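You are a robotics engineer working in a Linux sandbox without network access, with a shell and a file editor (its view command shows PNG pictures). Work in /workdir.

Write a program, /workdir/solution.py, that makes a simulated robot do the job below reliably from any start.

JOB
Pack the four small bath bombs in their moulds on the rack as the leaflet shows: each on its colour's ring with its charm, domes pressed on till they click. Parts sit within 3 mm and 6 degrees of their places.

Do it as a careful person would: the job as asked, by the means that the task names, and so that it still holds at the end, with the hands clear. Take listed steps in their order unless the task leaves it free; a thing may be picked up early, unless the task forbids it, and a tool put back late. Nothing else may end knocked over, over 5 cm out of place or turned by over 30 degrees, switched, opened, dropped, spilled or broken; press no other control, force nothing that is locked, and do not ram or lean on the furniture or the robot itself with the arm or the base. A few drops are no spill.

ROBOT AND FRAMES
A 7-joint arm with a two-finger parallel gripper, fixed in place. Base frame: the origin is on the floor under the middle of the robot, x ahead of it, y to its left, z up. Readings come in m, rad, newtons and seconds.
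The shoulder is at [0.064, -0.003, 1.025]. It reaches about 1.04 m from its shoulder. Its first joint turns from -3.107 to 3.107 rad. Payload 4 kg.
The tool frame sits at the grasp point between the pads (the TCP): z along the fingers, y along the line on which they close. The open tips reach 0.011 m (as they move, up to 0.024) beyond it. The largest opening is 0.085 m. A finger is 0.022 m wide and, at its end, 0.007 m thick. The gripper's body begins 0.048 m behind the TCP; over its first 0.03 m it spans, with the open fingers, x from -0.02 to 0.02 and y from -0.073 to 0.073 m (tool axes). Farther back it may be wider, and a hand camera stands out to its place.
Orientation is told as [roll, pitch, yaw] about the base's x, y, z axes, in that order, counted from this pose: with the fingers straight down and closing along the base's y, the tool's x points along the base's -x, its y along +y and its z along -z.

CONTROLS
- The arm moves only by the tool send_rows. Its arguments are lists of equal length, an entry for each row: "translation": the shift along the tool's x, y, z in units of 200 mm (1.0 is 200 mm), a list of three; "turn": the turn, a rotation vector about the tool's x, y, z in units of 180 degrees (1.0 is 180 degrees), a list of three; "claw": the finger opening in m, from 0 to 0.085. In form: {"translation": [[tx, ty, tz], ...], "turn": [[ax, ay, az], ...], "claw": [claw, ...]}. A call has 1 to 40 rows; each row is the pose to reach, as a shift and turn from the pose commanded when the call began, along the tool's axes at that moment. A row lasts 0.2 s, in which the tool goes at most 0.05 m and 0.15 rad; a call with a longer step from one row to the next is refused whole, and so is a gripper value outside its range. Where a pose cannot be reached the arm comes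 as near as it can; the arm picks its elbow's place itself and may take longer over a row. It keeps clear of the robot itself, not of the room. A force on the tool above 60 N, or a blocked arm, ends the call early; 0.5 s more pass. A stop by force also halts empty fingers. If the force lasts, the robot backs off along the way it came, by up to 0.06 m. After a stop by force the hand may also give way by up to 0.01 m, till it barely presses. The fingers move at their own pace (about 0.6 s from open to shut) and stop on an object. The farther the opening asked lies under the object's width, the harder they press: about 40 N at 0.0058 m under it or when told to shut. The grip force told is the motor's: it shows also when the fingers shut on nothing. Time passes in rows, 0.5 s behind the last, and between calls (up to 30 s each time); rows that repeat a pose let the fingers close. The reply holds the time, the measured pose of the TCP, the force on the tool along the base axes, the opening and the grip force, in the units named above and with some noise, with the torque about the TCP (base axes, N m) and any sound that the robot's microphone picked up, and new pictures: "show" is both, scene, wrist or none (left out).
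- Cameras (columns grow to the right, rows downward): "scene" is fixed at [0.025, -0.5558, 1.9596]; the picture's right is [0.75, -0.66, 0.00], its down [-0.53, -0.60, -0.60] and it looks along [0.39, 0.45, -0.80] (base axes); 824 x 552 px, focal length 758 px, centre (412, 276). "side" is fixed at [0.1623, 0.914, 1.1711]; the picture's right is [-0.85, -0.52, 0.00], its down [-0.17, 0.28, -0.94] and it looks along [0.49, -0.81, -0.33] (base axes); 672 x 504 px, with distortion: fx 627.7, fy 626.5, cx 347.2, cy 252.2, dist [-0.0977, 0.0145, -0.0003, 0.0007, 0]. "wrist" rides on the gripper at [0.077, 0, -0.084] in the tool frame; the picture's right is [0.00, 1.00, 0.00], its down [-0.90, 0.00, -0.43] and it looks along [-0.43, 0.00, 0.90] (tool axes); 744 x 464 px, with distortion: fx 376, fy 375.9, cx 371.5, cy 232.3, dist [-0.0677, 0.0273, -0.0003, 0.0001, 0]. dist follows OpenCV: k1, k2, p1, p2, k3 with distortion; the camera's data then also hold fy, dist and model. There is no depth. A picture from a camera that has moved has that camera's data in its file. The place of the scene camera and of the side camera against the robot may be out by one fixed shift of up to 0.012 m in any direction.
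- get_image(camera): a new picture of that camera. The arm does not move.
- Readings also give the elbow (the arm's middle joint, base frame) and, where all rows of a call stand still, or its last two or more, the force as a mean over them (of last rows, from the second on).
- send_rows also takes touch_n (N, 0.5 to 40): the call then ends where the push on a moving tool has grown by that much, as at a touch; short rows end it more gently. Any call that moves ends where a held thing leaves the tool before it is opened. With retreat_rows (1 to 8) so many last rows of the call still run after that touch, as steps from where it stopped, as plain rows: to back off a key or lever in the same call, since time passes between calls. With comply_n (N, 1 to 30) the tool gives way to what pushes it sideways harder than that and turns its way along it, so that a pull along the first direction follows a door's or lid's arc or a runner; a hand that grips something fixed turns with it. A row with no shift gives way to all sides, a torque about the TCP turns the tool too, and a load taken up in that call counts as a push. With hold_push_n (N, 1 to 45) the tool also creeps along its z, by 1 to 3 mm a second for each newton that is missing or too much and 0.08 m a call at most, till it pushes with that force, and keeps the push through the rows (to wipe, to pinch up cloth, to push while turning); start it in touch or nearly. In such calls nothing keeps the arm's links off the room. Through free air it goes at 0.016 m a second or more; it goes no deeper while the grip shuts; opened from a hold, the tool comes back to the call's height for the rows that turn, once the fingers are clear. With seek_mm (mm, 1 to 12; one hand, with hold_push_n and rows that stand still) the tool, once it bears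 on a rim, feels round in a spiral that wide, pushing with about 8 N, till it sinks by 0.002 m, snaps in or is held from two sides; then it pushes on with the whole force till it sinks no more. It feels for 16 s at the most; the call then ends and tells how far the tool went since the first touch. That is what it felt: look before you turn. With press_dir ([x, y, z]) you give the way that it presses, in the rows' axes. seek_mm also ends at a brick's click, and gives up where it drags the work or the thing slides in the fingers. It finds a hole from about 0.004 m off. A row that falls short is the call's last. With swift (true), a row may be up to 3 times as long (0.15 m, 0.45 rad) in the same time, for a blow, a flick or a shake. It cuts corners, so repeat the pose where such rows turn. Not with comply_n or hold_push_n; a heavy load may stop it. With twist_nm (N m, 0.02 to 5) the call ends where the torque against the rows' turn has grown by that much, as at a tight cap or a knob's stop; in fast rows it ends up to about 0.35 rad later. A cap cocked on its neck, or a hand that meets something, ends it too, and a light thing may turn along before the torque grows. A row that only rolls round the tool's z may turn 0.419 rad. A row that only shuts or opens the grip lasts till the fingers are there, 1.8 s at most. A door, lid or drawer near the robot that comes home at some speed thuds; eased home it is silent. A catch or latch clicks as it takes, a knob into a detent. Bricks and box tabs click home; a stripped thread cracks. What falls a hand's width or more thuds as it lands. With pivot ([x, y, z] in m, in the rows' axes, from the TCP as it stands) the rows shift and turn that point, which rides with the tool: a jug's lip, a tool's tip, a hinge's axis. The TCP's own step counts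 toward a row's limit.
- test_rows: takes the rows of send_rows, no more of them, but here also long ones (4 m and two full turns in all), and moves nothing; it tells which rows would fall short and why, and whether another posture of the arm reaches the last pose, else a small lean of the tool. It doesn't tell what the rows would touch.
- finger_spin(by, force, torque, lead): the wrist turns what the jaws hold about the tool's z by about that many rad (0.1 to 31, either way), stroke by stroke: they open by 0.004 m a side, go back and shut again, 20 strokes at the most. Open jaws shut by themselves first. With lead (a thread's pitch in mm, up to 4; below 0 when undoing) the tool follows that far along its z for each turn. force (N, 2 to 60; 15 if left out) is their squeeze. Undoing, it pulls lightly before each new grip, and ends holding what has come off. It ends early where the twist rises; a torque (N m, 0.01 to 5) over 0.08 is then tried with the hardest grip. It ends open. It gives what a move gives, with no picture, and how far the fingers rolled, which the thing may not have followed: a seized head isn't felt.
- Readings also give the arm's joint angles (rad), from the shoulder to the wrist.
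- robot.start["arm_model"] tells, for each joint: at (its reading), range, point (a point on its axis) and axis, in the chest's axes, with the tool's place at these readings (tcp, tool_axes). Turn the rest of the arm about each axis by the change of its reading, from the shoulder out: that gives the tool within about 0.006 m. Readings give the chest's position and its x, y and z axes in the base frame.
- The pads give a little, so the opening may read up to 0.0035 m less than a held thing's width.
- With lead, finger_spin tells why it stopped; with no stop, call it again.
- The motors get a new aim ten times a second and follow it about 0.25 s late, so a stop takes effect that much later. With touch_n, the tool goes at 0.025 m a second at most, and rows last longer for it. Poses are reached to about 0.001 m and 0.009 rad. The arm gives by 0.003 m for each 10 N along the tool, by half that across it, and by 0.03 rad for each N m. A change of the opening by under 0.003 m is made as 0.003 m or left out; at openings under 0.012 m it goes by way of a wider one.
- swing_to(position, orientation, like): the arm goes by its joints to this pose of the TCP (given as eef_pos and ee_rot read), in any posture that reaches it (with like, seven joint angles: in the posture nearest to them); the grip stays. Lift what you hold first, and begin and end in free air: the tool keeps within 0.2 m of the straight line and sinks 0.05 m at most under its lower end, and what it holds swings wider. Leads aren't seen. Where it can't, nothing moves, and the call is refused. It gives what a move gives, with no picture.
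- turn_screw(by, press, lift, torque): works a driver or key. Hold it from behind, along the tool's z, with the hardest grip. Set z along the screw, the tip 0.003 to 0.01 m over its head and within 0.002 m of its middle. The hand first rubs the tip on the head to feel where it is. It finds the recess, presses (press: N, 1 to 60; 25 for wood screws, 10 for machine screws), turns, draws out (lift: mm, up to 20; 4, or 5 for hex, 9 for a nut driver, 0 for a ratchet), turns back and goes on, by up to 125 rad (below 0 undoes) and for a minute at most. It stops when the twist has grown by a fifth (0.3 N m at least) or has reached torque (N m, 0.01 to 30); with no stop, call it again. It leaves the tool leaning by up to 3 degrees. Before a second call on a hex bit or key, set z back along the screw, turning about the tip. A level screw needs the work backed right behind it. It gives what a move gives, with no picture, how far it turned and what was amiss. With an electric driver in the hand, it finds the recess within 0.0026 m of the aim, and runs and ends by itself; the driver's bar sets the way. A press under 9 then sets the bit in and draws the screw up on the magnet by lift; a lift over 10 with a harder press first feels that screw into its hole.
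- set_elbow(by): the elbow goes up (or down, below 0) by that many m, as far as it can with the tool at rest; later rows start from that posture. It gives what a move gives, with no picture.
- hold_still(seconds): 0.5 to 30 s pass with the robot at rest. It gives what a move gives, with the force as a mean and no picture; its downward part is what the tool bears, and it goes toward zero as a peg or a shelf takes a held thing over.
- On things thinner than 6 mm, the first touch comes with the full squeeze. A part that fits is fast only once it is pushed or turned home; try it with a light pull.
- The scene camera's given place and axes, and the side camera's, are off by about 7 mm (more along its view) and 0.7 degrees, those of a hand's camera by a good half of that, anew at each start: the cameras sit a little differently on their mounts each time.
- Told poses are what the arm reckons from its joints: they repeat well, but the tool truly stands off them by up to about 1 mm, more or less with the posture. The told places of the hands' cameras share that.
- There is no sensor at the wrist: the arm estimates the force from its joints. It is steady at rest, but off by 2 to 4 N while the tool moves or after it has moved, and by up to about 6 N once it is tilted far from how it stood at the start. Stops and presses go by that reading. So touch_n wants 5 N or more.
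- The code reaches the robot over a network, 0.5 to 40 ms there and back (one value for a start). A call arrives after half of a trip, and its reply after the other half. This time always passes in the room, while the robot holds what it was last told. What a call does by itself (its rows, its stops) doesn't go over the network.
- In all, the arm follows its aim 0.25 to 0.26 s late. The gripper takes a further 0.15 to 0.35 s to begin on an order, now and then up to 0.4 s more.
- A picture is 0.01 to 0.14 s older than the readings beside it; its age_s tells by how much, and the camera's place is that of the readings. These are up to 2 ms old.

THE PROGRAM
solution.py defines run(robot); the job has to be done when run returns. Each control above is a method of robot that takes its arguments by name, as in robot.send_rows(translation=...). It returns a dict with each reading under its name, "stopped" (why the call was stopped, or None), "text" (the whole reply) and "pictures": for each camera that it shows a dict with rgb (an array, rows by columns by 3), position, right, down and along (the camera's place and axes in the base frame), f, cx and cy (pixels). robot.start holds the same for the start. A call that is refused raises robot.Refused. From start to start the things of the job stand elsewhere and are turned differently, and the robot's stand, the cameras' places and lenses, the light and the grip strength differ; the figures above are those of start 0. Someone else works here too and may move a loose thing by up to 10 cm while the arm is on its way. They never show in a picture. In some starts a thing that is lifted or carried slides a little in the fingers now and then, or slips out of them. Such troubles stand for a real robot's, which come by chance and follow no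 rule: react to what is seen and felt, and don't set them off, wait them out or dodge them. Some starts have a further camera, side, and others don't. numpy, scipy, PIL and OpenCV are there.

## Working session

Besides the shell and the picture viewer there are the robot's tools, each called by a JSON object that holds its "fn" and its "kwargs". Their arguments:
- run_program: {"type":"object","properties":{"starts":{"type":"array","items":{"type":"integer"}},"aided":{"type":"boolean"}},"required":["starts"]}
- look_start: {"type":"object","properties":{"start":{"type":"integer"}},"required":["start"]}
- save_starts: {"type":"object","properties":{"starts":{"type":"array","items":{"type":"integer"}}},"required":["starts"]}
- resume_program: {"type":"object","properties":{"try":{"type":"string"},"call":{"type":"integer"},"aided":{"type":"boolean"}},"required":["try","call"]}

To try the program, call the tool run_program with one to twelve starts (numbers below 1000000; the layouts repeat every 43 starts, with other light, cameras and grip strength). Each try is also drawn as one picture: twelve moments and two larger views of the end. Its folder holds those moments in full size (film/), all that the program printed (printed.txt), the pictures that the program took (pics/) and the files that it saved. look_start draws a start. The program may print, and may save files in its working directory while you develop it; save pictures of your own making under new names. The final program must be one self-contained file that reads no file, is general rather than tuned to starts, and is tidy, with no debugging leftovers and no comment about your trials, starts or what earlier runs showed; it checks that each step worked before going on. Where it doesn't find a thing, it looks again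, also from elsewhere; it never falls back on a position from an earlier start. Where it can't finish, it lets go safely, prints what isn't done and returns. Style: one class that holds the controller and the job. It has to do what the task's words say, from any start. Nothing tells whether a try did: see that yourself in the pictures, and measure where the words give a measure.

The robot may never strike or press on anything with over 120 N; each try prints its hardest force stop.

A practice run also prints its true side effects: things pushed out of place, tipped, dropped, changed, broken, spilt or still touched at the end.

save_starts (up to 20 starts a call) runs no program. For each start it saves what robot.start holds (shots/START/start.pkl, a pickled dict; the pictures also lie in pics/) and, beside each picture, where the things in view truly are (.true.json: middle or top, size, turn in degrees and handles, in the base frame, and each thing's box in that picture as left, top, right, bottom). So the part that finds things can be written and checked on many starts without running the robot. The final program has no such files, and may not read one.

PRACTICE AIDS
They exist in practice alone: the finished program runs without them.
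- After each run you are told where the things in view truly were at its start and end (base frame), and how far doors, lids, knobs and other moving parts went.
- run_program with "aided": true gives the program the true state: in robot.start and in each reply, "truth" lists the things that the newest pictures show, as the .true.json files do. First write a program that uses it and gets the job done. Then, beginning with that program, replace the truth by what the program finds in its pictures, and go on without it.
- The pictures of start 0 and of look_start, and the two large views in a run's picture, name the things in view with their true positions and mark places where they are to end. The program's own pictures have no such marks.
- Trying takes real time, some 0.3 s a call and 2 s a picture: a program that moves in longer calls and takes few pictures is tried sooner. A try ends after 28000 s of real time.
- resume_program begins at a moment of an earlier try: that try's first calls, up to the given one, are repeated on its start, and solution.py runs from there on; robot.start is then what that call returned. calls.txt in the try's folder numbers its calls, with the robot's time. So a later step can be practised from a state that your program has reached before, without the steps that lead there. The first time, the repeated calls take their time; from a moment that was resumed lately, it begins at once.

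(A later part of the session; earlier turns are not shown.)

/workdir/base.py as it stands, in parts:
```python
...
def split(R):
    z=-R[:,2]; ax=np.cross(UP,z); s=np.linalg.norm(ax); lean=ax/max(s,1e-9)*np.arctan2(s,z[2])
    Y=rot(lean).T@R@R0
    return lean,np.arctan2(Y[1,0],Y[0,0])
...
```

View /workdir/runs/030_start200/film.png

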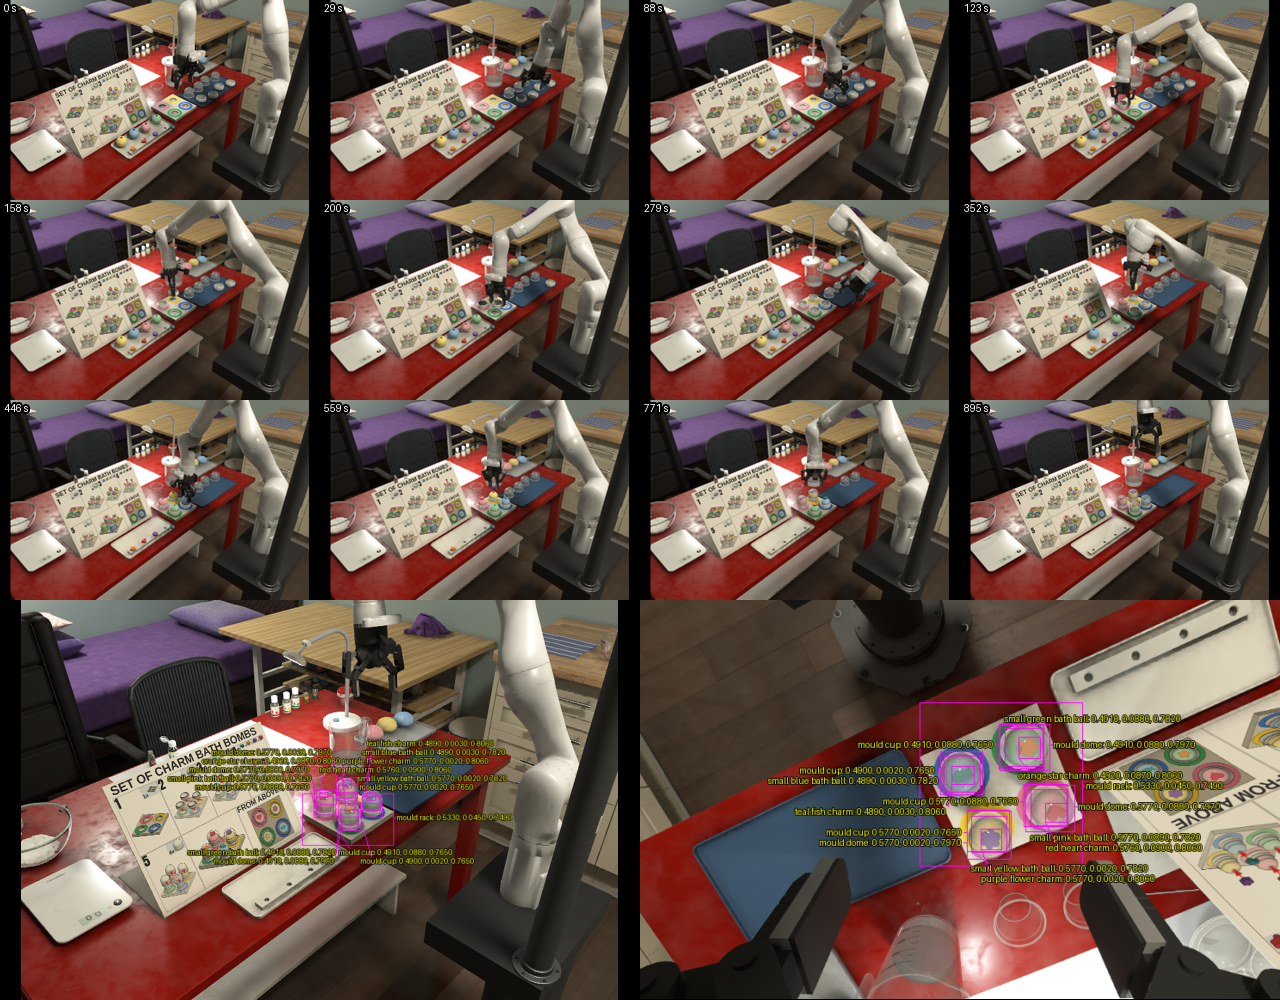

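```bash
cd /workdir && cat > tmp/judge.py <<'EOF'
"""stdin: start  rack x y yaw | 4 cups x y | balls p y g b x y | charms h fl st fi x y yaw | domes x y z  (mm)"""
import sys, numpy as np
RINGS = np.array([(-1,1),(1,1),(-1,-1),(1,-1)])*43.
SYM=[360,60,72,360]
def R(a):
    a=np.radians(a); return np.array([[np.cos(a),-np.sin(a)],[np.sin(a),np.cos(a)]])
for line in sys.stdin:
    if not line.strip(): continue
    f=[np.array(s.split(),float) for s in line.split('|')]
    st,rx,ry,ra=f[0]; P=RINGS@R(ra).T+[rx,ry]
    near=lambda X: np.linalg.norm(X[:,None]-P,axis=2).min(1)
    cups=near(f[1].reshape(-1,2)); balls=np.linalg.norm(f[2].reshape(-1,2)-P,axis=1)
    ch=f[3].reshape(-1,3); c=ch[:,:2].copy(); raw=np.linalg.norm(c-P,axis=1)
    c[2]-=R(ch[2,2])@[0,1.2]
    cd=np.linalg.norm(c-P,axis=1); ca=[(a-ra+s/2)%s-s/2 for a,s in zip(ch[:,2],SYM)]
    d=f[4].reshape(-1,3); dd=near(d[:,:2])
    ok=max(cups.max(),balls.max(),cd.max(),dd.max())<3 and max(map(abs,ca))<6 and (d[:,2]==797).all()
    print(int(st),'OK ' if ok else 'BAD','cup %.1f ball %.1f dome %.1f'%(cups.max(),balls.max(),dd.max()),'charms',cd.round(1),'(star box middle %.1f)'%raw[2],'turn',np.array(ca).round())
EOF
cat > tmp/ends.txt <<'EOF'
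200 533 45 -90|577 88 577 2 491 88 490 2|577 89 577 2 491 88 489 3|576 90 -90 577 2 89 492 87 -164 489 3 -89|577 88 797 577 2 797 491 88 797
201 555 -100 -90|598 -143 598 -57 512 -144 513 -57|598 -56 599 -144 513 -57 512 -144|597 -56 -89 599 -143 31 514 -55 -18 512 -144 -91|598 -57 797 598 -143 797 513 -57 797
202 616 0 -90|660 -43 659 43 574 -43 574 43|659 42 661 -43 574 43 574 -43|660 41 -90 661 -43 -30 575 44 -17 574 -43 -89|660 -43 797 659 43 797 574 -43 797
203 718 -52 -86|765 -92 759 -7 679 -98 673 -12|760 -6 765 -93 673 -13 678 -99|760 -7 -87 765 -93 153 673 -11 -14 679 -98 -85|765 -92 797 759 -7 797 679 -98 797
204 645 -6 -89|689 -48 688 37 603 -50 602 37|688 39 690 -48 603 37 604 -50|687 38 -89 690 -48 151 602 37 55 603 -50 -86|689 -48 797 688 37 797 603 -50 797
205 705 50 -90|748 93 749 7 662 93 663 7|750 93 749 8 662 94 663 6|750 93 -91 749 7 30 662 95 53 663 7 -92|662 93 797 749 7 797 748 93 797
EOF
python -m tmp.judge < tmp/ends.txt; sed -n 1080,1647p solution.py
```

```text
200 OK  cup 1.0 ball 1.4 dome 1.0 charms [2.  1.  1.7 1.4] (star box middle 2.2) turn [ 0. -1. -2.  1.]
201 OK  cup 1.0 ball 1.4 dome 1.0 charms [1.4 1.  1.8 1. ] (star box middle 2.8) turn [ 1.  1.  0. -1.]
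202 OK  cup 1.0 ball 2.0 dome 1.0 charms [2.2 2.  1.7 1. ] (star box middle 2.2) turn [0. 0. 1. 1.]
203 OK  cup 1.4 ball 2.1 dome 1.4 charms [2.3 1.6 0.6 0.9] (star box middle 1.4) turn [-1. -1.  0.  1.]
204 OK  cup 1.1 ball 1.9 dome 1.1 charms [0.4 1.3 1.7 0.4] (star box middle 1.1) turn [0. 0. 0. 3.]
205 OK  cup 1.0 ball 2.0 dome 1.0 charms [2.  1.  1.6 1. ] (star box middle 2.0) turn [-1.  0. -1. -2.]
                + 20 * ramp(self.hand_gap(places, turns, width + spare, self.keep_outs), 0, -0.03))

    def surface_points(self, name):
        """Points that span a part, in its own frame."""
        kind = self.kind(name)
        if kind == "charm":
            return self.charm_model(name).corners
        return np.vstack([circle(radius * MM, z * MM, 12) for radius, z in OUTER_CIRCLES[kind]])

    def seat_targets(self, part, seat):
        """Poses on the seat, each with its turns; a charm may also go in turned wrongly, to be taken again."""
        period = 360 / SYMMETRY.get(part.name, 24)
        yaws = np.union1d(np.arange(0, 360, period), np.arange(0, 360, 15))
        costs = np.where(yaws % period == 0, 0, np.inf if self.on_seat(part, seat) else 8)
        return [Record(p=seat.p, R=seat.R, yaws=yaws * DEG, costs=costs + lift / MM, lift=lift, seated=True)
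                for lift in np.array([0, 1.5, 3, 5]) * MM]

    def free_spot(self, part, obstacles):
        """The roomiest place to put a part down for a while: along the tray's middle, or where it is."""
        spots = np.append(part.p[:2], self.table + TRAY_FLOOR)[None]
        if self.tray:
            lane = combinations([17 * MM], np.arange(-0.1, 0.11, 0.025), [TRAY_FLOOR - TRAY_RIM])
            spots = np.vstack([spots, placed(self.tray, lane)])
        rim = circle(RADIUS[self.kind(part.name)], 10 * MM, 12)
        room = (np.minimum(self.gap(spots[:, None] + rim, obstacles).min(1), 5 * MM)
                + 0.1 * np.minimum(self.gap(spots + UP * 0.05, obstacles), 0.04)
                - 0.003 * np.linalg.norm(spots - SHOULDER, axis=1) - MM * (np.arange(len(spots)) == 0))
        return spots[room.argmax()]

    def lean_at_rest(self, name, R):
        """The lean that a part let go with these axes is left with; a charm topples till its weight is lowest."""
        points, up = self.surface_points(name) - UP * PLATE / 3, R[2]
        for _ in range(60 if name in SYMMETRY else 0):
            near = unit(up + 0.05 * self.directions(40))
            up = near[(points @ near.T).min(0).argmax()]
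        return np.arccos(np.clip(min(up[2], R[2, 2]), -1, 1))

    def rest_targets(self, part, spot, R, costs):
        """Poses on a free spot with these axes, turned about the vertical at these costs."""
        return [Record(p=spot - UP * (self.surface_points(part.name) @ R[2]).min(), R=R, yaws=REST_YAWS, lift=lift,
                       costs=np.broadcast_to(DETOUR + costs + lift / (2 * MM), len(REST_YAWS)), seated=False)
                for lift in (0, 3 * MM, 6 * MM)]

    def rated_grasps(self, part, obstacles):
        """A part's grasps, with the cost of getting there and how far the fingers may open round it."""
        grasps = self.grasps(part)
        places, turns = placed(part, grasps.p), part.R @ grasps.R
        grasps.cost += self.pose_cost(places, turns) + 0.1 * self.wrist_travel(places, turns)
        grasps.spare = np.zeros(len(places))
        usable = np.flatnonzero(np.isfinite(grasps.cost))
        for k in np.array_split(usable, len(usable) // 1000 + 1) if len(usable) else []:
            wide, narrow = (self.room_cost(places[k], turns[k], grasps.width[k], spare, obstacles) for spare in SPARES)
            grasps.cost[k] += np.minimum(wide, narrow + 1)
            grasps.spare[k] = np.where(wide < narrow + 1, *SPARES)
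        return grasps

    def plan(self, part, seat):
        """The cheapest grasp and target for a part: on its seat, else more upright on a free spot.

        If neither comes easily, it may also just be turned about, so that the next grasp can take it to its seat.
        """
        obstacles = self.obstacles(part)
        grasps, spot = self.rated_grasps(part, obstacles), self.free_spot(part, obstacles)
        seats = self.seat_targets(part, seat)
        turns = [np.eye(3)] + [rot([lean, 0, 0]) @ rot(UP * spin) for lean, spin in
                               combinations([45, 75, 82, 90], np.arange(0, 360, 15)) * DEG
                               if lean < tilt(part.R) - 20 * DEG]
        best = self.cheapest(grasps, seats, obstacles)
        for R in turns if best.cost > DETOUR else []:
            leaning = self.rest_targets(part, spot, R, self.lean_at_rest(part.name, R) / (4 * DEG))
            best = self.cheapest(grasps, leaning, obstacles, best)
        if best.cost > 2 * DETOUR and tilt(part.R) < 2 * MOST_SLANT:
            place = self.rest_targets(part, spot, part.R, 0)[0].p
            turned = (Record(name=part.name, p=place, R=rot(UP * yaw) @ part.R) for yaw in REST_YAWS)
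            onward = [self.cheapest(self.rated_grasps(then, obstacles), seats, obstacles).cost for then in turned]
            turning = self.rest_targets(part, spot, part.R, 0.7 * np.minimum(onward, 60))
            best = self.cheapest(grasps, turning, obstacles, best)
        return best if best.grasp else None

    def cheapest(self, grasps, targets, obstacles, best=None):
        """The cheapest plan with these grasps and targets, or the best so far if none beats it."""
        best = best or Record(cost=1e3, grasp=None)
        for target in targets:
            slant = tilt(target.R @ grasps.R @ FINGERS_DOWN)
            hopeful = (slant < MOST_SLANT) & (grasps.cost + target.costs.min() < best.cost)
            if hopeful.any():
                chosen = Record(**{key: values[hopeful] for key, values in vars(grasps).items()})
                best = self.pair_up(chosen, target, obstacles, best)
        return best

    def pair_up(self, grasps, target, obstacles, best):
        """Improve on a plan with some grasp and some turn of this target; pairs are checked from the likeliest on."""
        plumb = target.p - UP * np.arange(0, 0.08, 0.004)[:, None]
        beneath = [thing for thing in obstacles if self.gap(plumb, [thing]).min() < 0]
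        offsets, turns, middle = grasps.p @ target.R.T, target.R @ grasps.R, target.p + UP * target.lift
        spins = rot(target.yaws[:, None] * UP)
        places, spun = middle + offsets @ np.swapaxes(spins, 1, 2), spins[:, None] @ turns
        costs = grasps.cost + target.costs[:, None] + self.pose_cost(places, spun)
        bounds = costs + self.room_cost(middle + offsets, turns, grasps.width, RELEASE, beneath)
        order = np.argsort(bounds, axis=None)
        for start in range(0, min(len(order), 30000), 500):
            t, g = np.unravel_index(order[start:start + 500], costs.shape)
            if bounds[t[0], g[0]] > best.cost - 0.3:
                break
            total = costs[t, g] + self.room_cost(places[t, g], spun[t, g], grasps.width[g], RELEASE, obstacles)
            t, g = t[total.argmin()], g[total.argmin()]
            if total.min() < best.cost:
                goal = Record(p=target.p, R=spins[t] @ target.R, lift=target.lift, seated=target.seated)
                best = Record(grasp=pose(grasps.p[g], grasps.R[g]), width=grasps.width[g], spare=grasps.spare[g],
                              target=goal, cost=total.min())
        return best

    # ------------------------------------------------------------------ finding things

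    def lookouts(self):
        """Shots from high over the table, a stretch at a time."""
        for y, yaw in ((0.0, -20), (0.2, -10), (-0.25, -45), (0.35, 10), (-0.1, -100)):
            self.travel(pose([0.56 - 0.2 * abs(y), y, SHOULDER[2] + 0.075],
                             rot(UP * yaw * DEG) @ rot([0, 5 * DEG, 0]) @ FINGERS_DOWN))
            yield self.snap()

    def survey(self):
        """Find the rack and the leaflet, and what to keep out of. False if there is no rack to be seen."""
        for shot in self.lookouts():
            if self.rack is None:
                rack = self.spot_rack(shot, self.table + np.arange(-0.045, 0.09, 0.03))
                if rack is None:
                    continue
                self.rack, first = self.fit_rack(shot, rack, 0.03)[0], shot
                self.balance_white([shot], self.rack)
                self.table = self.rack.p[2] - RACK_HEIGHT
            self.leaflet = self.spot_leaflet(shot)
            if self.leaflet:
                break
        if self.rack is None:
            return False
        self.keep_outs = [self.block(pose(self.rack.p + [ahead + 0.5, left, 0]), [0.5, half], height, 0.06)
                          for ahead, left, half, height in KEEP_OUTS]
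        self.calibrate([first])
        return True

    def calibrate(self, shots):
        """Measure the camera's errors on the rings, and the table's height by touching the rack's middle."""
        for _ in range(3):
            for distance, wrist in zip([0.3, 0.22] * 4, np.linspace(2.6, -2.3, 8)):
                shots.append(self.look(self.rack.p, distance, shots[1:], (0.085, 0.085), wrist=wrist))
                self.track_rack(shots[-1:])
            for leeway in (30 * MM, 1.5 * MM):
                shots = [shot for shot in shots if (rack := self.locate_rack(shot))
                         and np.linalg.norm(rack.p - self.rack.p) < leeway] or shots[-1:]
                self.rack, support = self.fit_errors(shots, self.rack, 0.02)
            if support > 0.6 and len(shots) > 6:
                break
        seen, self.table = pose(self.rack.p, self.rack.R), self.rack.p[2] - RACK_HEIGHT
        self.balance_white(shots, seen)
        height = self.feel(0 * UP, 12 * MM)
        if height is not None and abs(height) < 6 * MM:
            seen.p[2] += height - abs(self.tool.R[2, :2]) @ [11 * MM, 7 * MM]
            self.fit_errors(shots, seen, 0.1 * MM)
            self.rack.p[2], self.table = seen.p[2], seen.p[2] - RACK_HEIGHT
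        self.rise(0.03)

    def feel(self, spot, beyond):
        """Bring the shut fingertips down on a spot in the rack's frame. Gives how far over it they touch, or None."""
        point = placed(self.rack, spot)
        yaw, outward = combinations(np.arange(0, 360, 15), np.arange(0, 30, 2)).T * DEG
        turns = rot(outward[:, None] * unit(np.cross(point - SHOULDER, UP))) @ rot(yaw[:, None] * UP) @ FINGERS_DOWN
        places = point - self.tip(0) * turns[:, :, 2]
        k = np.argmin(self.pose_cost(places, turns) + self.room_cost(places + 0.02 * UP, turns, 0, 0, self.obstacles())
                      + 0.01 * self.wrist_travel(places, turns))
        if not self.come_over(pose(places[k] + 0.03 * UP, turns[k]), 0.0):
            return None
        goal = pose(placed(self.rack, spot) - self.tip(0) * self.tool.R[:, 2], self.tool.R)
        if self.move(pose(goal.p + 0.01 * UP, goal.R), touch_n=TOUCH_N):
            self.move(pose(goal.p - beyond * UP, goal.R), 2 * MM, touch_n=TOUCH_N)
        height = self.tool.p[2] - goal.p[2]
        return height if self.stopped or height > 3 * MM - beyond else None

    def come_over(self, goal, opening=OPEN):
        """Go to a pose over the rack, following the rack if it is moved meanwhile. Gives a shot from there, or None."""
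        local, looked = joined(inverse(self.rack), goal), False
        for _ in range(5):
            if not self.travel(joined(self.rack, local), opening):
                break
            shot = self.snap()
            if not self.track_rack([shot]) and not looked:
                looked = self.find_rack_again()
            elif np.linalg.norm(placed(self.rack, local.p) - self.tool.p) < 8 * MM:
                return shot
        return None

    def carry_along(self, old, new, half):
        """A rack or tray has moved: so have the parts on it."""
        change = joined(new, inverse(old))
        for part in self.parts:
            if (abs((part.p - old.p) @ old.R)[:2] < half).all() and not (self.held and part is self.held.part):
                vars(part).update(vars(joined(change, part)))

    def locate_rack(self, shot):
        """The rack's pose in a shot, near where it was or anywhere else; None if the shot does not show it."""
        rack, support = self.fit_rack(shot, self.rack)
        if support < 0.4:
            rack = self.spot_rack(shot, [self.rack.p[2]])
            rack, support = self.fit_rack(shot, rack) if rack else (None, 0)
        return rack if support >= 0.4 else None

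    def track_rack(self, shots):
        """Find the rack anew in the last of these shots that shows it. False if none does."""
        for shot in reversed(shots):
            if rack := self.locate_rack(shot):
                self.carry_along(self.rack, rack, RACK_HALF)
                self.rack = rack
                return True
        return False

    def find_rack_again(self):
        """The rack is not in the hand's view any more: look for it from above, then from high up."""
        return (self.track_rack([self.look(self.rack.p, 0.32, extent=(0.12, 0.12))])
                or any(self.track_rack([shot]) for shot in self.lookouts()))

    def track_tray(self, shot):
        tray = self.tray and self.fit_tray(shot, self.tray) or self.spot_tray(shot)
        if tray and self.tray:
            self.carry_along(self.tray, tray, TRAY_HALF)
        self.tray = tray or self.tray

    def stations(self):
        return [np.append(self.rack.p[:2] + shift, self.table) for shift in STATIONS]

    def take_stock(self, middle, wanted=None):
        """Look at a stretch of the table from two sides and note the loose parts; gives doubtful ones of one name."""
        shots, finds, doubtful = [], [], []
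        for distance in (0.35, 0.32):
            shots.append(self.look(middle, distance, shots, (0.11, 0.19)))
        if middle[1] > self.rack.p[1] + 0.1:
            self.track_tray(shots[0])
        self.parts = [part for part in self.parts if part.name not in RIMS or self.is_packed(part)
                      or np.linalg.norm((part.p - middle)[:2] / [0.09, 0.17]) > 1]
        for name in dict.fromkeys(self.part_name(*step) for step in STEPS if step not in self.packed):
            for place in self.spot_parts(name, shots, middle, 0.25):
                found = self.fit_part(name, shots, pose(place), LOOSE, search=True)
                if found and found.support > 0.7 and getattr(found, "misfit", 0) < 1.6:
                    finds.append((found.support + found.sure, Record(name=name, p=found.p, R=found.R)))
                    if name not in RIMS and self.is_plausible(name, found.p):
                        break
                elif name == wanted:
                    doubtful.append(Record(name=name, **vars(pose(place))))
< truncated lines 254-270 >
..."cup"):
                    likely &= np.linalg.norm(apart - UP * (RIMS["cup"][1] - RIMS["dome"][1]), axis=-1) > 25 * MM
        return likely

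    def note(self, part):
        """Enter a part in the list, in place of what was known of it."""
        self.parts = [other for other in self.parts if other.name != part.name or self.is_packed(other)
                      or part.name in RIMS and np.linalg.norm(other.p - part.p) > 30 * MM] + [part]

    def is_packed(self, part):
        return any(part is other for other in self.packed.values())

    def on_rack(self, places, margin=10 * MM):
        return (abs((places - self.rack.p) @ self.rack.R)[..., :2] < RACK_HALF + margin).all(-1)

    def inspect(self, part, settled=False, again=2):
        """Measure a part from close by; a settled one is known to a few millimetres. False if it is not there.

        A part that turns up elsewhere may have been moved between two shots, so it is measured again.
        """
        shots, found, name = [], None, part.name
        while len(shots) < (6 if name in SYMMETRY else 4) and not self.is_sure(found):
            guess = found or part
            shots.append(self.look(guess.p, 0.18, shots, without=part, slant=30 * DEG * (name == "dome")))
            if len(shots) == 1 and self.on_rack(part.p):
                self.track_rack(shots)
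            if len(shots) < 2 + (name in SYMMETRY and not settled):
                continue
            found = self.fit_part(name, shots, part, NEAR) if settled else None
            if not self.is_sure(found):
                places = self.spot_parts(name, shots, guess.p, 0.03) + [guess.p]
                found = self.fit_part(name, shots, pose(places[0], guess.R), LOOSE, search=True) or found
            if name in RIMS and not self.is_sure(found):
                found = self.spot_fallen(name, shots, guess.p) or found
            if found and not self.is_plausible(name, found.p) or not (found or places[1:]):
                return False
        if found is None or name in RIMS and not found.sure:
            return False
        moved = np.linalg.norm((found.p - part.p)[:2]) > 12 * MM
        part.p, part.R = found.p, found.R
        return self.inspect(part, again=again - 1) if moved and again else True

    @staticmethod
    def is_sure(found):
        return found is not None and found.sure

    def find(self, name, near):
        """The loose part of this name that is nearest to a place, measured afresh; None if none is found anywhere."""
        near = near.copy()
        for station in [None, near] + self.stations():
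            doubtful = [] if station is None else self.take_stock(np.append(station[:2], self.table), name)
            known = [part for part in self.parts if part.name == name and not self.is_packed(part)]
            for part in sorted(known, key=lambda other: np.linalg.norm(other.p - near)) + doubtful:
                there = self.inspect(part)
                self.parts = [other for other in self.parts if other is not part]
                if there:
                    self.note(part)
                    return part
                if station is None:
                    near[:] = part.p
                    break
        return None

    # ------------------------------------------------------------------ handling

    def seat(self, name, colour):
        return joined(self.rack, pose(RINGS[colour] + UP * SEAT_HEIGHT[self.kind(name)]))

    @staticmethod
    def on_seat(part, seat):
        return np.linalg.norm(part.p - seat.p) < 6 * MM and tilt(part.R) < 20 * DEG

    def misplacement(self, part, colour):
        """How far a part is from its seat, as a share of what is allowed; height and lean are the least sure."""
        seat = self.seat(part.name, colour)
        return max(np.linalg.norm((part.p - seat.p) * [1, 1, 0.75]) / PLACE_TOLERANCE,
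                   self.turn_between(part.name, seat.R, part.R, 0.65) / TURN_TOLERANCE)

    @staticmethod
    def way_out(tool):
        """The steepest way up that runs along the pads."""
        return unit(UP - tool.R[:, 1] * tool.R[2, 1])

    def back_off(self, part):
        self.move(pose(self.tool.p + self.way_out(self.tool) * self.depth(part), self.tool.R), 8 * MM)

    def depth(self, part):
        """From how far above the hand comes down slowly on a part."""
        return 2 * HALF_HEIGHT[self.kind(part.name)] + 10 * MM

    def is_still_there(self, part):
        seen = self.fit_part(part.name, [self.snap()], part, SHIFTED)
        return seen is not None and np.linalg.norm(seen.p - part.p) < 2.5 * MM

    def see_in_hand(self, shot):
        """Measure how the held part sits in the fingers now; one shot does not tell a round part's lean."""
        local = Record(**{**vars(shot), "eye": joined(inverse(self.tool), shot.eye)})
        name = self.held.part.name
        seen = self.fit_part(name, [local], self.held.pose, RIM_IN_HAND if name in RIMS else IN_HAND)
        if self.is_sure(seen):
            self.held.pose = pose(seen.p, seen.R if name in SYMMETRY else self.held.pose.R)

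    def pick(self, part, plan, wary):
        """Close the fingers on a part. False if it has been moved meanwhile or is not felt between them."""
        goal = joined(part, plan.grasp)
        if not self.travel(pose(goal.p + self.way_out(goal) * self.depth(part), goal.R), plan.width + plan.spare):
            return False
        self.move(goal, 5 * MM, touch_n=TOUCH_N)
        expected = joined(inverse(self.tool), part)
        if np.linalg.norm(self.tool.p - goal.p) > 2.5 * MM:
            self.snags.append(goal)
        elif not wary or self.is_still_there(part):
            self.set_claw(plan.width - SQUEEZE)
            if self.grip > 8 and abs(self.width - plan.width) < 4.5 * MM:
                expected.p[1] = inverse(plan.grasp).p[1]
                self.held = Record(part=part, pose=expected, width=max(plan.width, self.width),
                                   points=placed(expected, self.surface_points(part.name)))
                return True
            self.set_claw(plan.width + plan.spare)
        self.back_off(part)
        return False

    def holding(self):
        """Whether the part is still between the fingers; if not, it is noted as lying a little way back."""
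        if self.held and (self.grip < 4 or "left the tool" in (self.stopped or "")):
            behind = (self.came_from - self.tool.p)[:2]
            behind = unit(behind) * min(np.linalg.norm(behind), 0.025)
            vars(self.held.part).update(vars(pose(np.append(self.tool.p[:2] + behind, self.table + 0.03))))
            self.held = None
        return self.held is not None

    def put(self, target, colour):
        """Carry the held part to its target and let go of it there. False unless it now sits on its seat."""
        part = self.held.part
        seated = target.seated and self.put_on_seat(target, colour)
        if not seated and self.holding():
            self.lay_down(Record(p=part.p, R=part.R, lift=0) if target.seated else target)
        if not self.holding():
            return False
        self.let_go()
        return seated

    def over(self, target):
        """The tool's pose with the held part some way above a target."""
        goal = joined(target, inverse(self.held.pose))
        return pose(goal.p + UP * self.depth(self.held.part), goal.R)

    def put_on_seat(self, target, colour):
        """Lower the held part into its seat, or a little to each side if it meets an edge. False if it stays out."""
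        name, turn = self.held.part.name, self.rack.R.T @ target.R
        for nudge in [0 * UP, 0 * UP] + list(circle(1.3 * MM, count=4)):
            shot = self.holding() and self.come_over(self.over(pose(self.aim(name, colour), self.rack.R @ turn)))
            if self.holding() and shot:
                self.see_in_hand(shot)
                if self.set_down(pose(self.aim(name, colour) + nudge, self.rack.R @ turn), target.lift):
                    return True
        return False

    def lay_down(self, target):
        """Set the held part down on a spot off the rack, or where it hangs if the arm does not get there."""
        for _ in range(2):
            if self.holding() and self.travel(self.over(target)) and self.holding():
                self.see_in_hand(self.snap())
                self.set_down(target, target.lift)
                return
        if self.holding():
            self.lower()

    def lower(self):
        """Bring the held part straight down till it rests on something."""
        height = placed(self.tool, self.held.points)[:, 2].min() - self.table
        self.move(pose(self.tool.p - UP * height, self.tool.R), touch_n=TOUCH_N)

    def let_go(self):
        held, self.held = self.held, None
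        vars(held.part).update(vars(joined(self.tool, held.pose)))
        self.set_claw(held.width + RELEASE)
        self.back_off(held.part)

    def aim(self, name, colour):
        """Where a part has to go: a charm's peg aims between its seat and the hole of the ball."""
        seat = self.seat(name, colour).p
        if name in SYMMETRY:
            seat[:2] += 0.6 * (placed(self.packed["ball", colour], UP * BALL_RADIUS / 2) - seat)[:2]
        return seat

    def set_down(self, target, lift):
        """Lower the held part on its target, or to within lift of it. False if it meets something sooner."""
        turn = target.R @ self.held.pose.R.T
        goal = pose(target.p - turn @ self.held.pose.p, turn)
        above = pose(goal.p + UP * 12 * MM, goal.R)
        for _ in range(3):
            self.move(above, 5 * MM, touch_n=TOUCH_N)
            if self.stopped or np.linalg.norm((self.tool.p - above.p)[:2]) < 0.5 * MM:
                break
        if not self.stopped:
            self.move(pose(goal.p + UP * (lift - 1.5 * MM), goal.R), 2 * MM, touch_n=TOUCH_N)
        if self.tool.p[2] - goal.p[2] > max(lift + 3 * MM, SETTLES_FROM[self.kind(self.held.part.name)]):
            self.snags.append(goal)
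            return False
        return True

    def press(self, dome, colour):
        """Feel for a dome on its seat, and press it with the shut fingertips till it clicks. False if it is gone."""
        clicks = self.clicks
        height = self.feel(RINGS[colour] + UP * (SEAT_HEIGHT["dome"] + HALF_HEIGHT["dome"]), 8 * MM)
        if height is not None:
            dome.p, dome.R = self.seat("dome", colour).p + UP * max(height, 0), self.rack.R
            spot, rest = self.tool, self.force[2]
            for _ in range(14 if height < 6 * MM else 0):
                if self.clicks > clicks or self.force[2] - rest > PRESS_N or not self.move(
                        pose(np.append(spot.p[:2], self.tool.p[2] - 4 * MM), spot.R)):
                    break
        self.rise(0.05)
        return height is not None

    # ------------------------------------------------------------------ the job

    @staticmethod
    def part_name(stage, colour):
        return {"ball": colour + " ball", "charm": CHARMS[colour]}.get(stage, stage)

    def bring(self, stage, colour):
        """Get one part on its seat, and a dome pressed on. False if that did not work out."""
        name, part, balked, clicks = self.part_name(stage, colour), None, 0, self.clicks
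        near = self.tray.p if self.tray and stage not in RIMS else self.seat(name, colour).p
        self.snags = []
        for attempt in range(ATTEMPTS + 1):
            part = part or self.find(name, near)
            if part is None:
                return False
            good_enough = min(0.7 + 0.04 * attempt + 0.12 * balked, 1)
            if self.clicks > clicks if stage == "dome" else self.misplacement(part, colour) < good_enough:
                self.packed[stage, colour] = part
                return True
            plan = self.plan(part, self.seat(name, colour))
            if attempt == ATTEMPTS or balked > (5 if plan else 1):
                return False
            wary = balked < 2 and not (stage == "dome" and self.on_rack(part.p))
            picked = plan is not None and self.pick(part, plan, wary)
            balked = 0 if picked else balked + 1
            settled = picked and self.put(plan.target, colour)
            seat, near = self.seat(name, colour), part.p
            if stage == "dome":
                on_ring = np.linalg.norm((near - seat.p)[:2]) < 25 * MM
                known = self.clicks > clicks or on_ring and self.press(part, colour)
            else:
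                known = settled and self.inspect(part, True)
            part = part if known else None
        return False

    def review(self, stage):
        """Look over a finished step; a part that has left its seat since counts as loose again."""
        shots = []
        for _ in range(2):
            shots.append(self.look(self.rack.p + UP * SEAT_HEIGHT[stage], 0.22, shots, (0.07, 0.07)))
        self.track_rack(shots)
        for colour in CHARMS:
            part = self.packed[stage, colour]
            seen = self.fit_part(part.name, shots, part, NEAR)
            if seen is None or self.misplacement(Record(name=part.name, p=seen.p, R=seen.R), colour) > 0.8:
                del self.packed[stage, colour]
                if self.inspect(part, True) and self.misplacement(part, colour) < 1:
                    self.packed[stage, colour] = part

    def finish(self, stage):
        """Do one step of the leaflet on all four rings, the far ones first. False if one is left without its part."""
        for _ in range(3):
            todo = [colour for colour in CHARMS if (stage, colour) not in self.packed]
            todo.sort(key=lambda colour: -self.seat(stage, colour).p[0])
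            brought = [self.bring(stage, colour) for colour in todo]
            if not any(brought):
                break
            if all(brought) and stage != "dome":
                self.review(stage)
            if all((stage, colour) in self.packed for colour in CHARMS):
                self.parts = [part for part in self.parts if self.is_packed(part) or self.kind(part.name) != stage]
                return True
        return False

    def pack(self):
        self.go_home()
        if self.survey():
            for station in self.stations()[:2]:
                self.take_stock(station)
            for stage in STAGES:
                if not self.finish(stage):
                    break

    def run(self):
        try:
            self.pack()
        except (ArithmeticError, ValueError, cv2.error) as error:
            print("A measurement could not be worked out:", error)
        if self.holding():
            self.lower()
            self.let_go()
        self.go_home()
        self.set_claw(OPEN)
        undone = [f"{stage} on the {colour} ring" for stage, colour in STEPS if (stage, colour) not in self.packed]
        print("Not done: " + ", ".join(undone) if undone else "All four bath bombs are packed.")


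def run(robot):
    BathBombPacker(robot).run()
```

{"fn": "run_program", "kwargs": {"starts": [217,220,228,230,233,234,236,241], "aided": false}}

```text
start 217: the program ran to its end; ended at 862 s after 398 calls; force stops 0; side effects: none; picture: runs/031_start217/film.png
truly, at the start (base frame, m): mould rack middle [0.728, -0.005, 0.749], turned 180.0 degrees; mould cup middle [0.619, -0.16, 0.758], turned -90.0 degrees; small pink bath ball middle [0.661, 0.223, 0.767], turned -90.0 degrees; red heart charm middle [0.577, 0.293, 0.755], turned -136.0 degrees; mould cup middle [0.619, -0.247, 0.758], turned -90.0 degrees; small yellow bath ball middle [0.661, 0.371, 0.767], turned -90.0 degrees; purple flower charm middle [0.595, 0.226, 0.756], turned -90.0 degrees; mould cup middle [0.619, -0.334, 0.758], turned -90.0 degrees; small green bath ball middle [0.661, 0.149, 0.767], turned -90.0 degrees; orange star charm middle [0.596, 0.362, 0.756], turned -90.0 degrees; mould cup middle [0.619, -0.421, 0.758], turned -90.0 degrees; small blue bath ball middle [0.661, 0.297, 0.767], turned -90.0 degrees; teal fish charm middle [0.595, 0.158, 0.756], turned -90.0 degrees; mould dome middle [0.705, -0.16, 0.769], turned -90.0 degrees; mould dome middle [0.705, -0.247, 0.769], turned -90.0 degrees; mould dome middle [0.705, -0.334, 0.769], turned -90.0 degrees
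truly, at the end (base frame, m): mould rack middle [0.728, -0.005, 0.749], turned 180.0 degrees; mould cup middle [0.771, 0.037, 0.765], turned 90.0 degrees; small pink bath ball middle [0.771, -0.049, 0.782], turned 89.0 degrees; red heart charm middle [0.771, -0.048, 0.806], turned -179.0 degrees; mould cup middle [0.772, -0.049, 0.765], turned 79.0 degrees; small yellow bath ball middle [0.686, -0.049, 0.782], turned 89.0 degrees; purple flower charm middle [0.687, -0.048, 0.806], turned 179.0 degrees; mould cup middle [0.686, 0.038, 0.765], turned 86.0 degrees; small green bath ball middle [0.771, 0.037, 0.782], turned 105.0 degrees; orange star charm middle [0.77, 0.038, 0.806], turned 36.0 degrees; mould cup middle [0.686, -0.048, 0.765], turned 63.0 degrees; small blue bath ball middle [0.686, 0.038, 0.782], turned -60.0 degrees; teal fish charm middle [0.687, 0.037, 0.806], turned 180.0 degrees; mould dome middle [0.771, 0.037, 0.797], turned -150.0 degrees; mould dome middle [0.772, -0.049, 0.797], turned 45.0 degrees; mould dome middle [0.686, 0.038, 0.797], turned -30.0 degrees
All four bath bombs are packed.

start 220: the program ran to its end; ended at 1297 s after 573 calls; force stops 0; side effects: none; picture: runs/031_start220/film.png
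truly, at the start (base frame, m): mould rack middle [0.605, 0.05, 0.749], turned -90.0 degrees; mould cup middle [0.519, -0.11, 0.758], turned -90.0 degrees; small pink bath ball middle [0.543, 0.276, 0.767], turned -92.0 degrees; red heart charm middle [0.516, 0.508, 0.748], turned 0.0 degrees; mould cup middle [0.519, -0.197, 0.758], turned -90.0 degrees; small yellow bath ball middle [0.548, 0.424, 0.767], turned -92.0 degrees; purple flower charm middle [0.477, 0.282, 0.756], turned -92.0 degrees; mould cup middle [0.519, -0.284, 0.758], turned -90.0 degrees; small green bath ball middle [0.54, 0.202, 0.767], turned -92.0 degrees; orange star charm middle [0.483, 0.418, 0.756], turned -92.0 degrees; mould cup middle [0.519, -0.371, 0.758], turned -90.0 degrees; small blue bath ball middle [0.546, 0.35, 0.767], turned -92.0 degrees; teal fish charm middle [0.472, 0.182, 0.755], turned 111.0 degrees; mould dome middle [0.605, -0.11, 0.769], turned -90.0 degrees; mould dome middle [0.605, -0.197, 0.769], turned -90.0 degrees; mould dome middle [0.605, -0.284, 0.769], turned -90.0 degrees
truly, at the end (base frame, m): mould rack middle [0.605, 0.05, 0.749], turned -90.0 degrees; mould cup middle [0.648, 0.006, 0.765], turned -59.0 degrees; small pink bath ball middle [0.648, 0.093, 0.782], turned 103.0 degrees; red heart charm middle [0.649, 0.093, 0.806], turned -90.0 degrees; mould cup middle [0.649, 0.093, 0.765], turned 179.0 degrees; small yellow bath ball middle [0.649, 0.007, 0.782], turned 103.0 degrees; purple flower charm middle [0.649, 0.007, 0.806], turned -150.0 degrees; mould cup middle [0.562, 0.006, 0.765], turned -173.0 degrees; small green bath ball middle [0.563, 0.093, 0.782], turned -92.0 degrees; orange star charm middle [0.565, 0.092, 0.806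], turned -89.0 degrees; mould cup middle [0.563, 0.093, 0.765], turned -179.0 degrees; small blue bath ball middle [0.563, 0.006, 0.782], turned 103.0 degrees; teal fish charm middle [0.563, 0.007, 0.806], turned -90.0 degrees; mould dome middle [0.648, 0.006, 0.797], turned -105.0 degrees; mould dome middle [0.649, 0.093, 0.797], turned 36.0 degrees; mould dome middle [0.562, 0.006, 0.797], turned 58.0 degrees
All four bath bombs are packed.

start 228: the program ran to its end; ended at 916 s after 431 calls; force stops 0; side effects: none; picture: runs/031_start228/film.png
truly, at the start (base frame, m): mould rack middle [0.604, -0.094, 0.749], turned -90.0 degrees; mould cup middle [0.532, -0.251, 0.758], turned -92.0 degrees; small pink bath ball middle [0.561, 0.123, 0.767], turned -90.0 degrees; red heart charm middle [0.493, 0.359, 0.748], turned -6.0 degrees; mould cup middle [0.528, -0.338, 0.758], turned -92.0 degrees; small yellow bath ball middle [0.561, 0.271, 0.767], turned -90.0 degrees; purple flower charm middle [0.475, 0.178, 0.759], turned -54.0 degrees; mould cup middle [0.525, -0.424, 0.758], turned -92.0 degrees; small green bath ball middle [0.561, 0.049, 0.767], turned -90.0 degrees; orange star charm middle [0.496, 0.262, 0.756], turned -90.0 degrees; mould cup middle [0.497, -0.51, 0.758], turned -15.0 degrees; small blue bath ball middle [0.561, 0.197, 0.767], turned -90.0 degrees; teal fish charm middle [0.495, 0.058, 0.756], turned -90.0 degrees; mould dome middle [0.61, -0.246, 0.769], turned -103.0 degrees; mould dome middle [0.614, -0.341, 0.769], turned -92.0 degrees; mould dome middle [0.61, -0.428, 0.769], turned -92.0 degrees
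truly, at the end (base frame, m): mould rack middle [0.604, -0.094, 0.749], turned -90.0 degrees; mould cup middle [0.647, -0.051, 0.765], turned -123.0 degrees; small pink bath ball middle [0.647, -0.052, 0.782], turned 45.0 degrees; red heart charm middle [0.647, -0.052, 0.806], turned -90.0 degrees; mould cup middle [0.647, -0.138, 0.765], turned 180.0 degrees; small yellow bath ball middle [0.646, -0.138, 0.782], turned 107.0 degrees; purple flower charm middle [0.646, -0.138, 0.806], turned -87.0 degrees; mould cup middle [0.561, -0.051, 0.765], turned 177.0 degrees; small green bath ball middle [0.561, -0.051, 0.782], turned 105.0 degrees; orange star charm middle [0.56, -0.05, 0.806], turned 54.0 degrees; mould cup middle [0.561, -0.138, 0.765], turned -105.0 degrees; small blue bath ball middle [0.561, -0.137, 0.782], turned -45.0 degrees; teal fish charm middle [0.561, -0.138, 0.806], turned -91.0 degrees; mould dome middle [0.647, -0.051, 0.797], turned 63.0 degrees; mould dome middle [0.647, -0.138, 0.797], turned 27.0 degrees; mould dome middle [0.561, -0.051, 0.797], turned 43.0 degrees
All four bath bombs are packed.

start 230: the program ran to its end; ended at 887 s after 410 calls; force stops 0; side effects: none; picture: runs/031_start230/film.png
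truly, at the start (base frame, m): mould rack middle [0.667, -0.003, 0.749], turned -94.0 degrees; mould cup middle [0.569, -0.16, 0.758], turned -90.0 degrees; small pink bath ball middle [0.611, 0.223, 0.767], turned -90.0 degrees; red heart charm middle [0.526, 0.285, 0.759], turned -38.0 degrees; mould cup middle [0.569, -0.247, 0.758], turned -90.0 degrees; small yellow bath ball middle [0.611, 0.371, 0.767], turned -90.0 degrees; purple flower charm middle [0.545, 0.226, 0.756], turned -90.0 degrees; mould cup middle [0.569, -0.334, 0.758], turned -90.0 degrees; small green bath ball middle [0.611, 0.149, 0.767], turned -90.0 degrees; orange star charm middle [0.546, 0.362, 0.756], turned -90.0 degrees; mould cup middle [0.569, -0.421, 0.758], turned -90.0 degrees; small blue bath ball middle [0.611, 0.297, 0.767], turned -90.0 degrees; teal fish charm middle [0.56, 0.124, 0.752], turned -163.0 degrees; mould dome middle [0.655, -0.16, 0.769], turned -90.0 degrees; mould dome middle [0.655, -0.247, 0.769], turned -90.0 degrees; mould dome middle [0.643, -0.336, 0.769], turned 1.0 degrees
truly, at the end (base frame, m): mould rack middle [0.667, -0.003, 0.749], turned -94.0 degrees; mould cup middle [0.714, 0.037, 0.765], turned 176.0 degrees; small pink bath ball middle [0.714, 0.036, 0.782], turned 26.0 degrees; red heart charm middle [0.714, 0.037, 0.806], turned -94.0 degrees; mould cup middle [0.708, -0.049, 0.765], turned 176.0 degrees; small yellow bath ball middle [0.709, -0.05, 0.782], turned 101.0 degrees; purple flower charm middle [0.709, -0.049, 0.806], turned -34.0 degrees; mould cup middle [0.628, 0.043, 0.765], turned 177.0 degrees; small green bath ball middle [0.628, 0.042, 0.782], turned -153.0 degrees; orange star charm middle [0.628, 0.043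, 0.806], turned 51.0 degrees; mould cup middle [0.622, -0.044, 0.765], turned 176.0 degrees; small blue bath ball middle [0.623, -0.043, 0.782], turned 101.0 degrees; teal fish charm middle [0.622, -0.043, 0.806], turned -95.0 degrees; mould dome middle [0.714, 0.037, 0.797], turned -49.0 degrees; mould dome middle [0.708, -0.049, 0.797], turned 146.0 degrees; mould dome middle [0.628, 0.043, 0.797], turned -153.0 degrees
All four bath bombs are packed.

start 233: the program ran to its end; ended at 1049 s after 471 calls; force stops 0; side effects: none; picture: runs/031_start233/film.png
truly, at the start (base frame, m): mould rack middle [0.642, -0.053, 0.749], turned -91.0 degrees; mould cup middle [0.569, -0.21, 0.758], turned -90.0 degrees; small pink bath ball middle [0.611, 0.173, 0.767], turned -90.0 degrees; red heart charm middle [0.58, 0.328, 0.755], turned -82.0 degrees; mould cup middle [0.544, -0.293, 0.758], turned 44.0 degrees; small yellow bath ball middle [0.611, 0.321, 0.767], turned -90.0 degrees; purple flower charm middle [0.525, 0.189, 0.759], turned 3.0 degrees; mould cup middle [0.569, -0.384, 0.758], turned -90.0 degrees; small green bath ball middle [0.611, 0.099, 0.767], turned -90.0 degrees; orange star charm middle [0.551, 0.382, 0.752], turned 176.0 degrees; mould cup middle [0.569, -0.471, 0.758], turned -90.0 degrees; small blue bath ball middle [0.611, 0.247, 0.767], turned -90.0 degrees; teal fish charm middle [0.545, 0.108, 0.756], turned -90.0 degrees; mould dome middle [0.655, -0.21, 0.769], turned -90.0 degrees; mould dome middle [0.655, -0.297, 0.769], turned -90.0 degrees; mould dome middle [0.655, -0.384, 0.769], turned -90.0 degrees
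truly, at the end (base frame, m): mould rack middle [0.642, -0.053, 0.749], turned -91.0 degrees; mould cup middle [0.687, -0.011, 0.765], turned 179.0 degrees; small pink bath ball middle [0.686, -0.01, 0.782], turned 29.0 degrees; red heart charm middle [0.685, -0.011, 0.806], turned -90.0 degrees; mould cup middle [0.685, -0.097, 0.765], turned -50.0 degrees; small yellow bath ball middle [0.684, -0.096, 0.782], turned 149.0 degrees; purple flower charm middle [0.684, -0.096, 0.806], turned -94.0 degrees; mould cup middle [0.601, -0.009, 0.765], turned 178.0 degrees; small green bath ball middle [0.6, -0.009, 0.782], turned -58.0 degrees; orange star charm middle [0.601, -0.009, 0.806], turned -18.0 degrees; mould cup middle [0.599, -0.095, 0.765], turned 180.0 degrees; small blue bath ball middle [0.599, -0.095, 0.782], turned 29.0 degrees; teal fish charm middle [0.599, -0.095, 0.806], turned -86.0 degrees; mould dome middle [0.687, -0.011, 0.797], turned 118.0 degrees; mould dome middle [0.685, -0.097, 0.797], turned 150.0 degrees; mould dome middle [0.601, -0.009, 0.797], turned 14.0 degrees
All four bath bombs are packed.

start 234: the program ran to its end; ended at 908 s after 417 calls; force stops 0; side effects: none; picture: runs/031_start234/film.png
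truly, at the start (base frame, m): mould rack middle [0.668, -0.098, 0.749], turned -94.0 degrees; mould cup middle [0.551, -0.258, 0.758], turned -89.0 degrees; small pink bath ball middle [0.6, 0.136, 0.767], turned -90.0 degrees; red heart charm middle [0.534, 0.208, 0.756], turned -90.0 degrees; mould cup middle [0.553, -0.345, 0.758], turned -89.0 degrees; small yellow bath ball middle [0.601, 0.284, 0.767], turned -90.0 degrees; purple flower charm middle [0.534, 0.14, 0.756], turned -90.0 degrees; mould cup middle [0.536, -0.432, 0.758], turned 9.0 degrees; small green bath ball middle [0.6, 0.062, 0.767], turned -90.0 degrees; orange star charm middle [0.536, 0.276, 0.756], turned -90.0 degrees; mould cup middle [0.564, -0.539, 0.758], turned 114.0 degrees; small blue bath ball middle [0.601, 0.21, 0.767], turned -90.0 degrees; teal fish charm middle [0.57, 0.079, 0.752], turned 84.0 degrees; mould dome middle [0.637, -0.256, 0.769], turned -89.0 degrees; mould dome middle [0.639, -0.343, 0.769], turned -89.0 degrees; mould dome middle [0.641, -0.43, 0.769], turned -89.0 degrees
truly, at the end (base frame, m): mould rack middle [0.668, -0.098, 0.749], turned -94.0 degrees; mould cup middle [0.715, -0.058, 0.765], turned -169.0 degrees; small pink bath ball middle [0.716, -0.059, 0.782], turned 40.0 degrees; red heart charm middle [0.716, -0.059, 0.806], turned -95.0 degrees; mould cup middle [0.708, -0.145, 0.765], turned -180.0 degrees; small yellow bath ball middle [0.708, -0.145, 0.782], turned -50.0 degrees; purple flower charm middle [0.708, -0.145, 0.806], turned -155.0 degrees; mould cup middle [0.629, -0.052, 0.765], turned -85.0 degrees; small green bath ball middle [0.628, -0.052, 0.782], turned -64.0 degrees; orange star charm middle [0.63, -0.052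, 0.806], turned -94.0 degrees; mould cup middle [0.623, -0.138, 0.765], turned 25.0 degrees; small blue bath ball middle [0.624, -0.138, 0.782], turned 100.0 degrees; teal fish charm middle [0.624, -0.138, 0.806], turned -96.0 degrees; mould dome middle [0.715, -0.058, 0.797], turned -18.0 degrees; mould dome middle [0.708, -0.145, 0.797], turned 101.0 degrees; mould dome middle [0.629, -0.052, 0.797], turned -153.0 degrees
All four bath bombs are packed.

start 236: the program ran to its end; ended at 933 s after 419 calls; force stops 0; side effects: none; picture: runs/031_start236/film.png
truly, at the start (base frame, m): mould rack middle [0.667, -0.052, 0.749], turned -89.0 degrees; mould cup middle [0.569, -0.21, 0.758], turned -90.0 degrees; small pink bath ball middle [0.606, 0.185, 0.767], turned -89.0 degrees; red heart charm middle [0.554, 0.358, 0.755], turned -156.0 degrees; mould cup middle [0.569, -0.297, 0.758], turned -90.0 degrees; small yellow bath ball middle [0.603, 0.333, 0.767], turned -89.0 degrees; purple flower charm middle [0.54, 0.186, 0.756], turned -89.0 degrees; mould cup middle [0.569, -0.384, 0.758], turned -90.0 degrees; small green bath ball middle [0.607, 0.111, 0.767], turned -89.0 degrees; orange star charm middle [0.52, 0.324, 0.755], turned -169.0 degrees; mould cup middle [0.569, -0.471, 0.758], turned -90.0 degrees; small blue bath ball middle [0.604, 0.259, 0.767], turned -89.0 degrees; teal fish charm middle [0.523, 0.136, 0.755], turned 40.0 degrees; mould dome middle [0.655, -0.21, 0.769], turned -90.0 degrees; mould dome middle [0.655, -0.297, 0.769], turned -90.0 degrees; mould dome middle [0.655, -0.384, 0.769], turned -90.0 degrees
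truly, at the end (base frame, m): mould rack middle [0.667, -0.052, 0.749], turned -89.0 degrees; mould cup middle [0.712, -0.094, 0.765], turned -179.0 degrees; small pink bath ball middle [0.709, -0.008, 0.782], turned 32.0 degrees; red heart charm middle [0.708, -0.008, 0.806], turned -91.0 degrees; mould cup middle [0.71, -0.008, 0.765], turned -179.0 degrees; small yellow bath ball middle [0.711, -0.094, 0.782], turned 32.0 degrees; purple flower charm middle [0.712, -0.094, 0.806], turned -28.0 degrees; mould cup middle [0.625, -0.096, 0.765], turned -178.0 degrees; small green bath ball middle [0.624, -0.009, 0.782], turned 32.0 degrees; orange star charm middle [0.625, -0.008, 0.806], turned -18.0 degrees; mould cup middle [0.624, -0.01, 0.765], turned -179.0 degrees; small blue bath ball middle [0.625, -0.096, 0.782], turned 32.0 degrees; teal fish charm middle [0.625, -0.096, 0.806], turned -90.0 degrees; mould dome middle [0.712, -0.094, 0.797], turned 31.0 degrees; mould dome middle [0.71, -0.008, 0.797], turned -59.0 degrees; mould dome middle [0.625, -0.096, 0.797], turned -59.0 degrees
All four bath bombs are packed.

start 241: the program ran to its end; ended at 1045 s after 459 calls; force stops 0; side effects: none; picture: runs/031_start241/film.png
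truly, at the start (base frame, m): mould rack middle [0.705, 0.0, 0.749], turned -90.0 degrees; mould cup middle [0.626, -0.156, 0.758], turned -90.0 degrees; small pink bath ball middle [0.654, 0.223, 0.767], turned -90.0 degrees; red heart charm middle [0.587, 0.294, 0.756], turned -90.0 degrees; mould cup middle [0.626, -0.243, 0.758], turned -90.0 degrees; small yellow bath ball middle [0.653, 0.371, 0.767], turned -90.0 degrees; purple flower charm middle [0.597, 0.409, 0.759], turned -9.0 degrees; mould cup middle [0.626, -0.33, 0.758], turned -90.0 degrees; small green bath ball middle [0.655, 0.149, 0.767], turned -90.0 degrees; orange star charm middle [0.589, 0.362, 0.756], turned -90.0 degrees; mould cup middle [0.609, -0.411, 0.758], turned -112.0 degrees; small blue bath ball middle [0.654, 0.297, 0.767], turned -90.0 degrees; teal fish charm middle [0.623, 0.227, 0.752], turned -85.0 degrees; mould dome middle [0.712, -0.156, 0.769], turned -90.0 degrees; mould dome middle [0.712, -0.243, 0.769], turned -90.0 degrees; mould dome middle [0.712, -0.33, 0.769], turned -90.0 degrees
truly, at the end (base frame, m): mould rack middle [0.705, 0.0, 0.749], turned -90.0 degrees; mould cup middle [0.749, -0.043, 0.765], turned -180.0 degrees; small pink bath ball middle [0.749, 0.043, 0.782], turned 31.0 degrees; red heart charm middle [0.749, 0.043, 0.806], turned -89.0 degrees; mould cup middle [0.748, 0.043, 0.765], turned 165.0 degrees; small yellow bath ball middle [0.749, -0.043, 0.782], turned 30.0 degrees; purple flower charm middle [0.748, -0.043, 0.806], turned -150.0 degrees; mould cup middle [0.663, -0.043, 0.765], turned -180.0 degrees; small green bath ball middle [0.663, 0.043, 0.782], turned 31.0 degrees; orange star charm middle [0.663, 0.044, 0.806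], turned -18.0 degrees; mould cup middle [0.662, 0.043, 0.765], turned 158.0 degrees; small blue bath ball middle [0.663, -0.044, 0.782], turned 31.0 degrees; teal fish charm middle [0.663, -0.043, 0.806], turned -89.0 degrees; mould dome middle [0.749, -0.043, 0.797], turned 165.0 degrees; mould dome middle [0.748, 0.043, 0.797], turned -105.0 degrees; mould dome middle [0.663, -0.043, 0.797], turned 75.0 degrees
All four bath bombs are packed.
```

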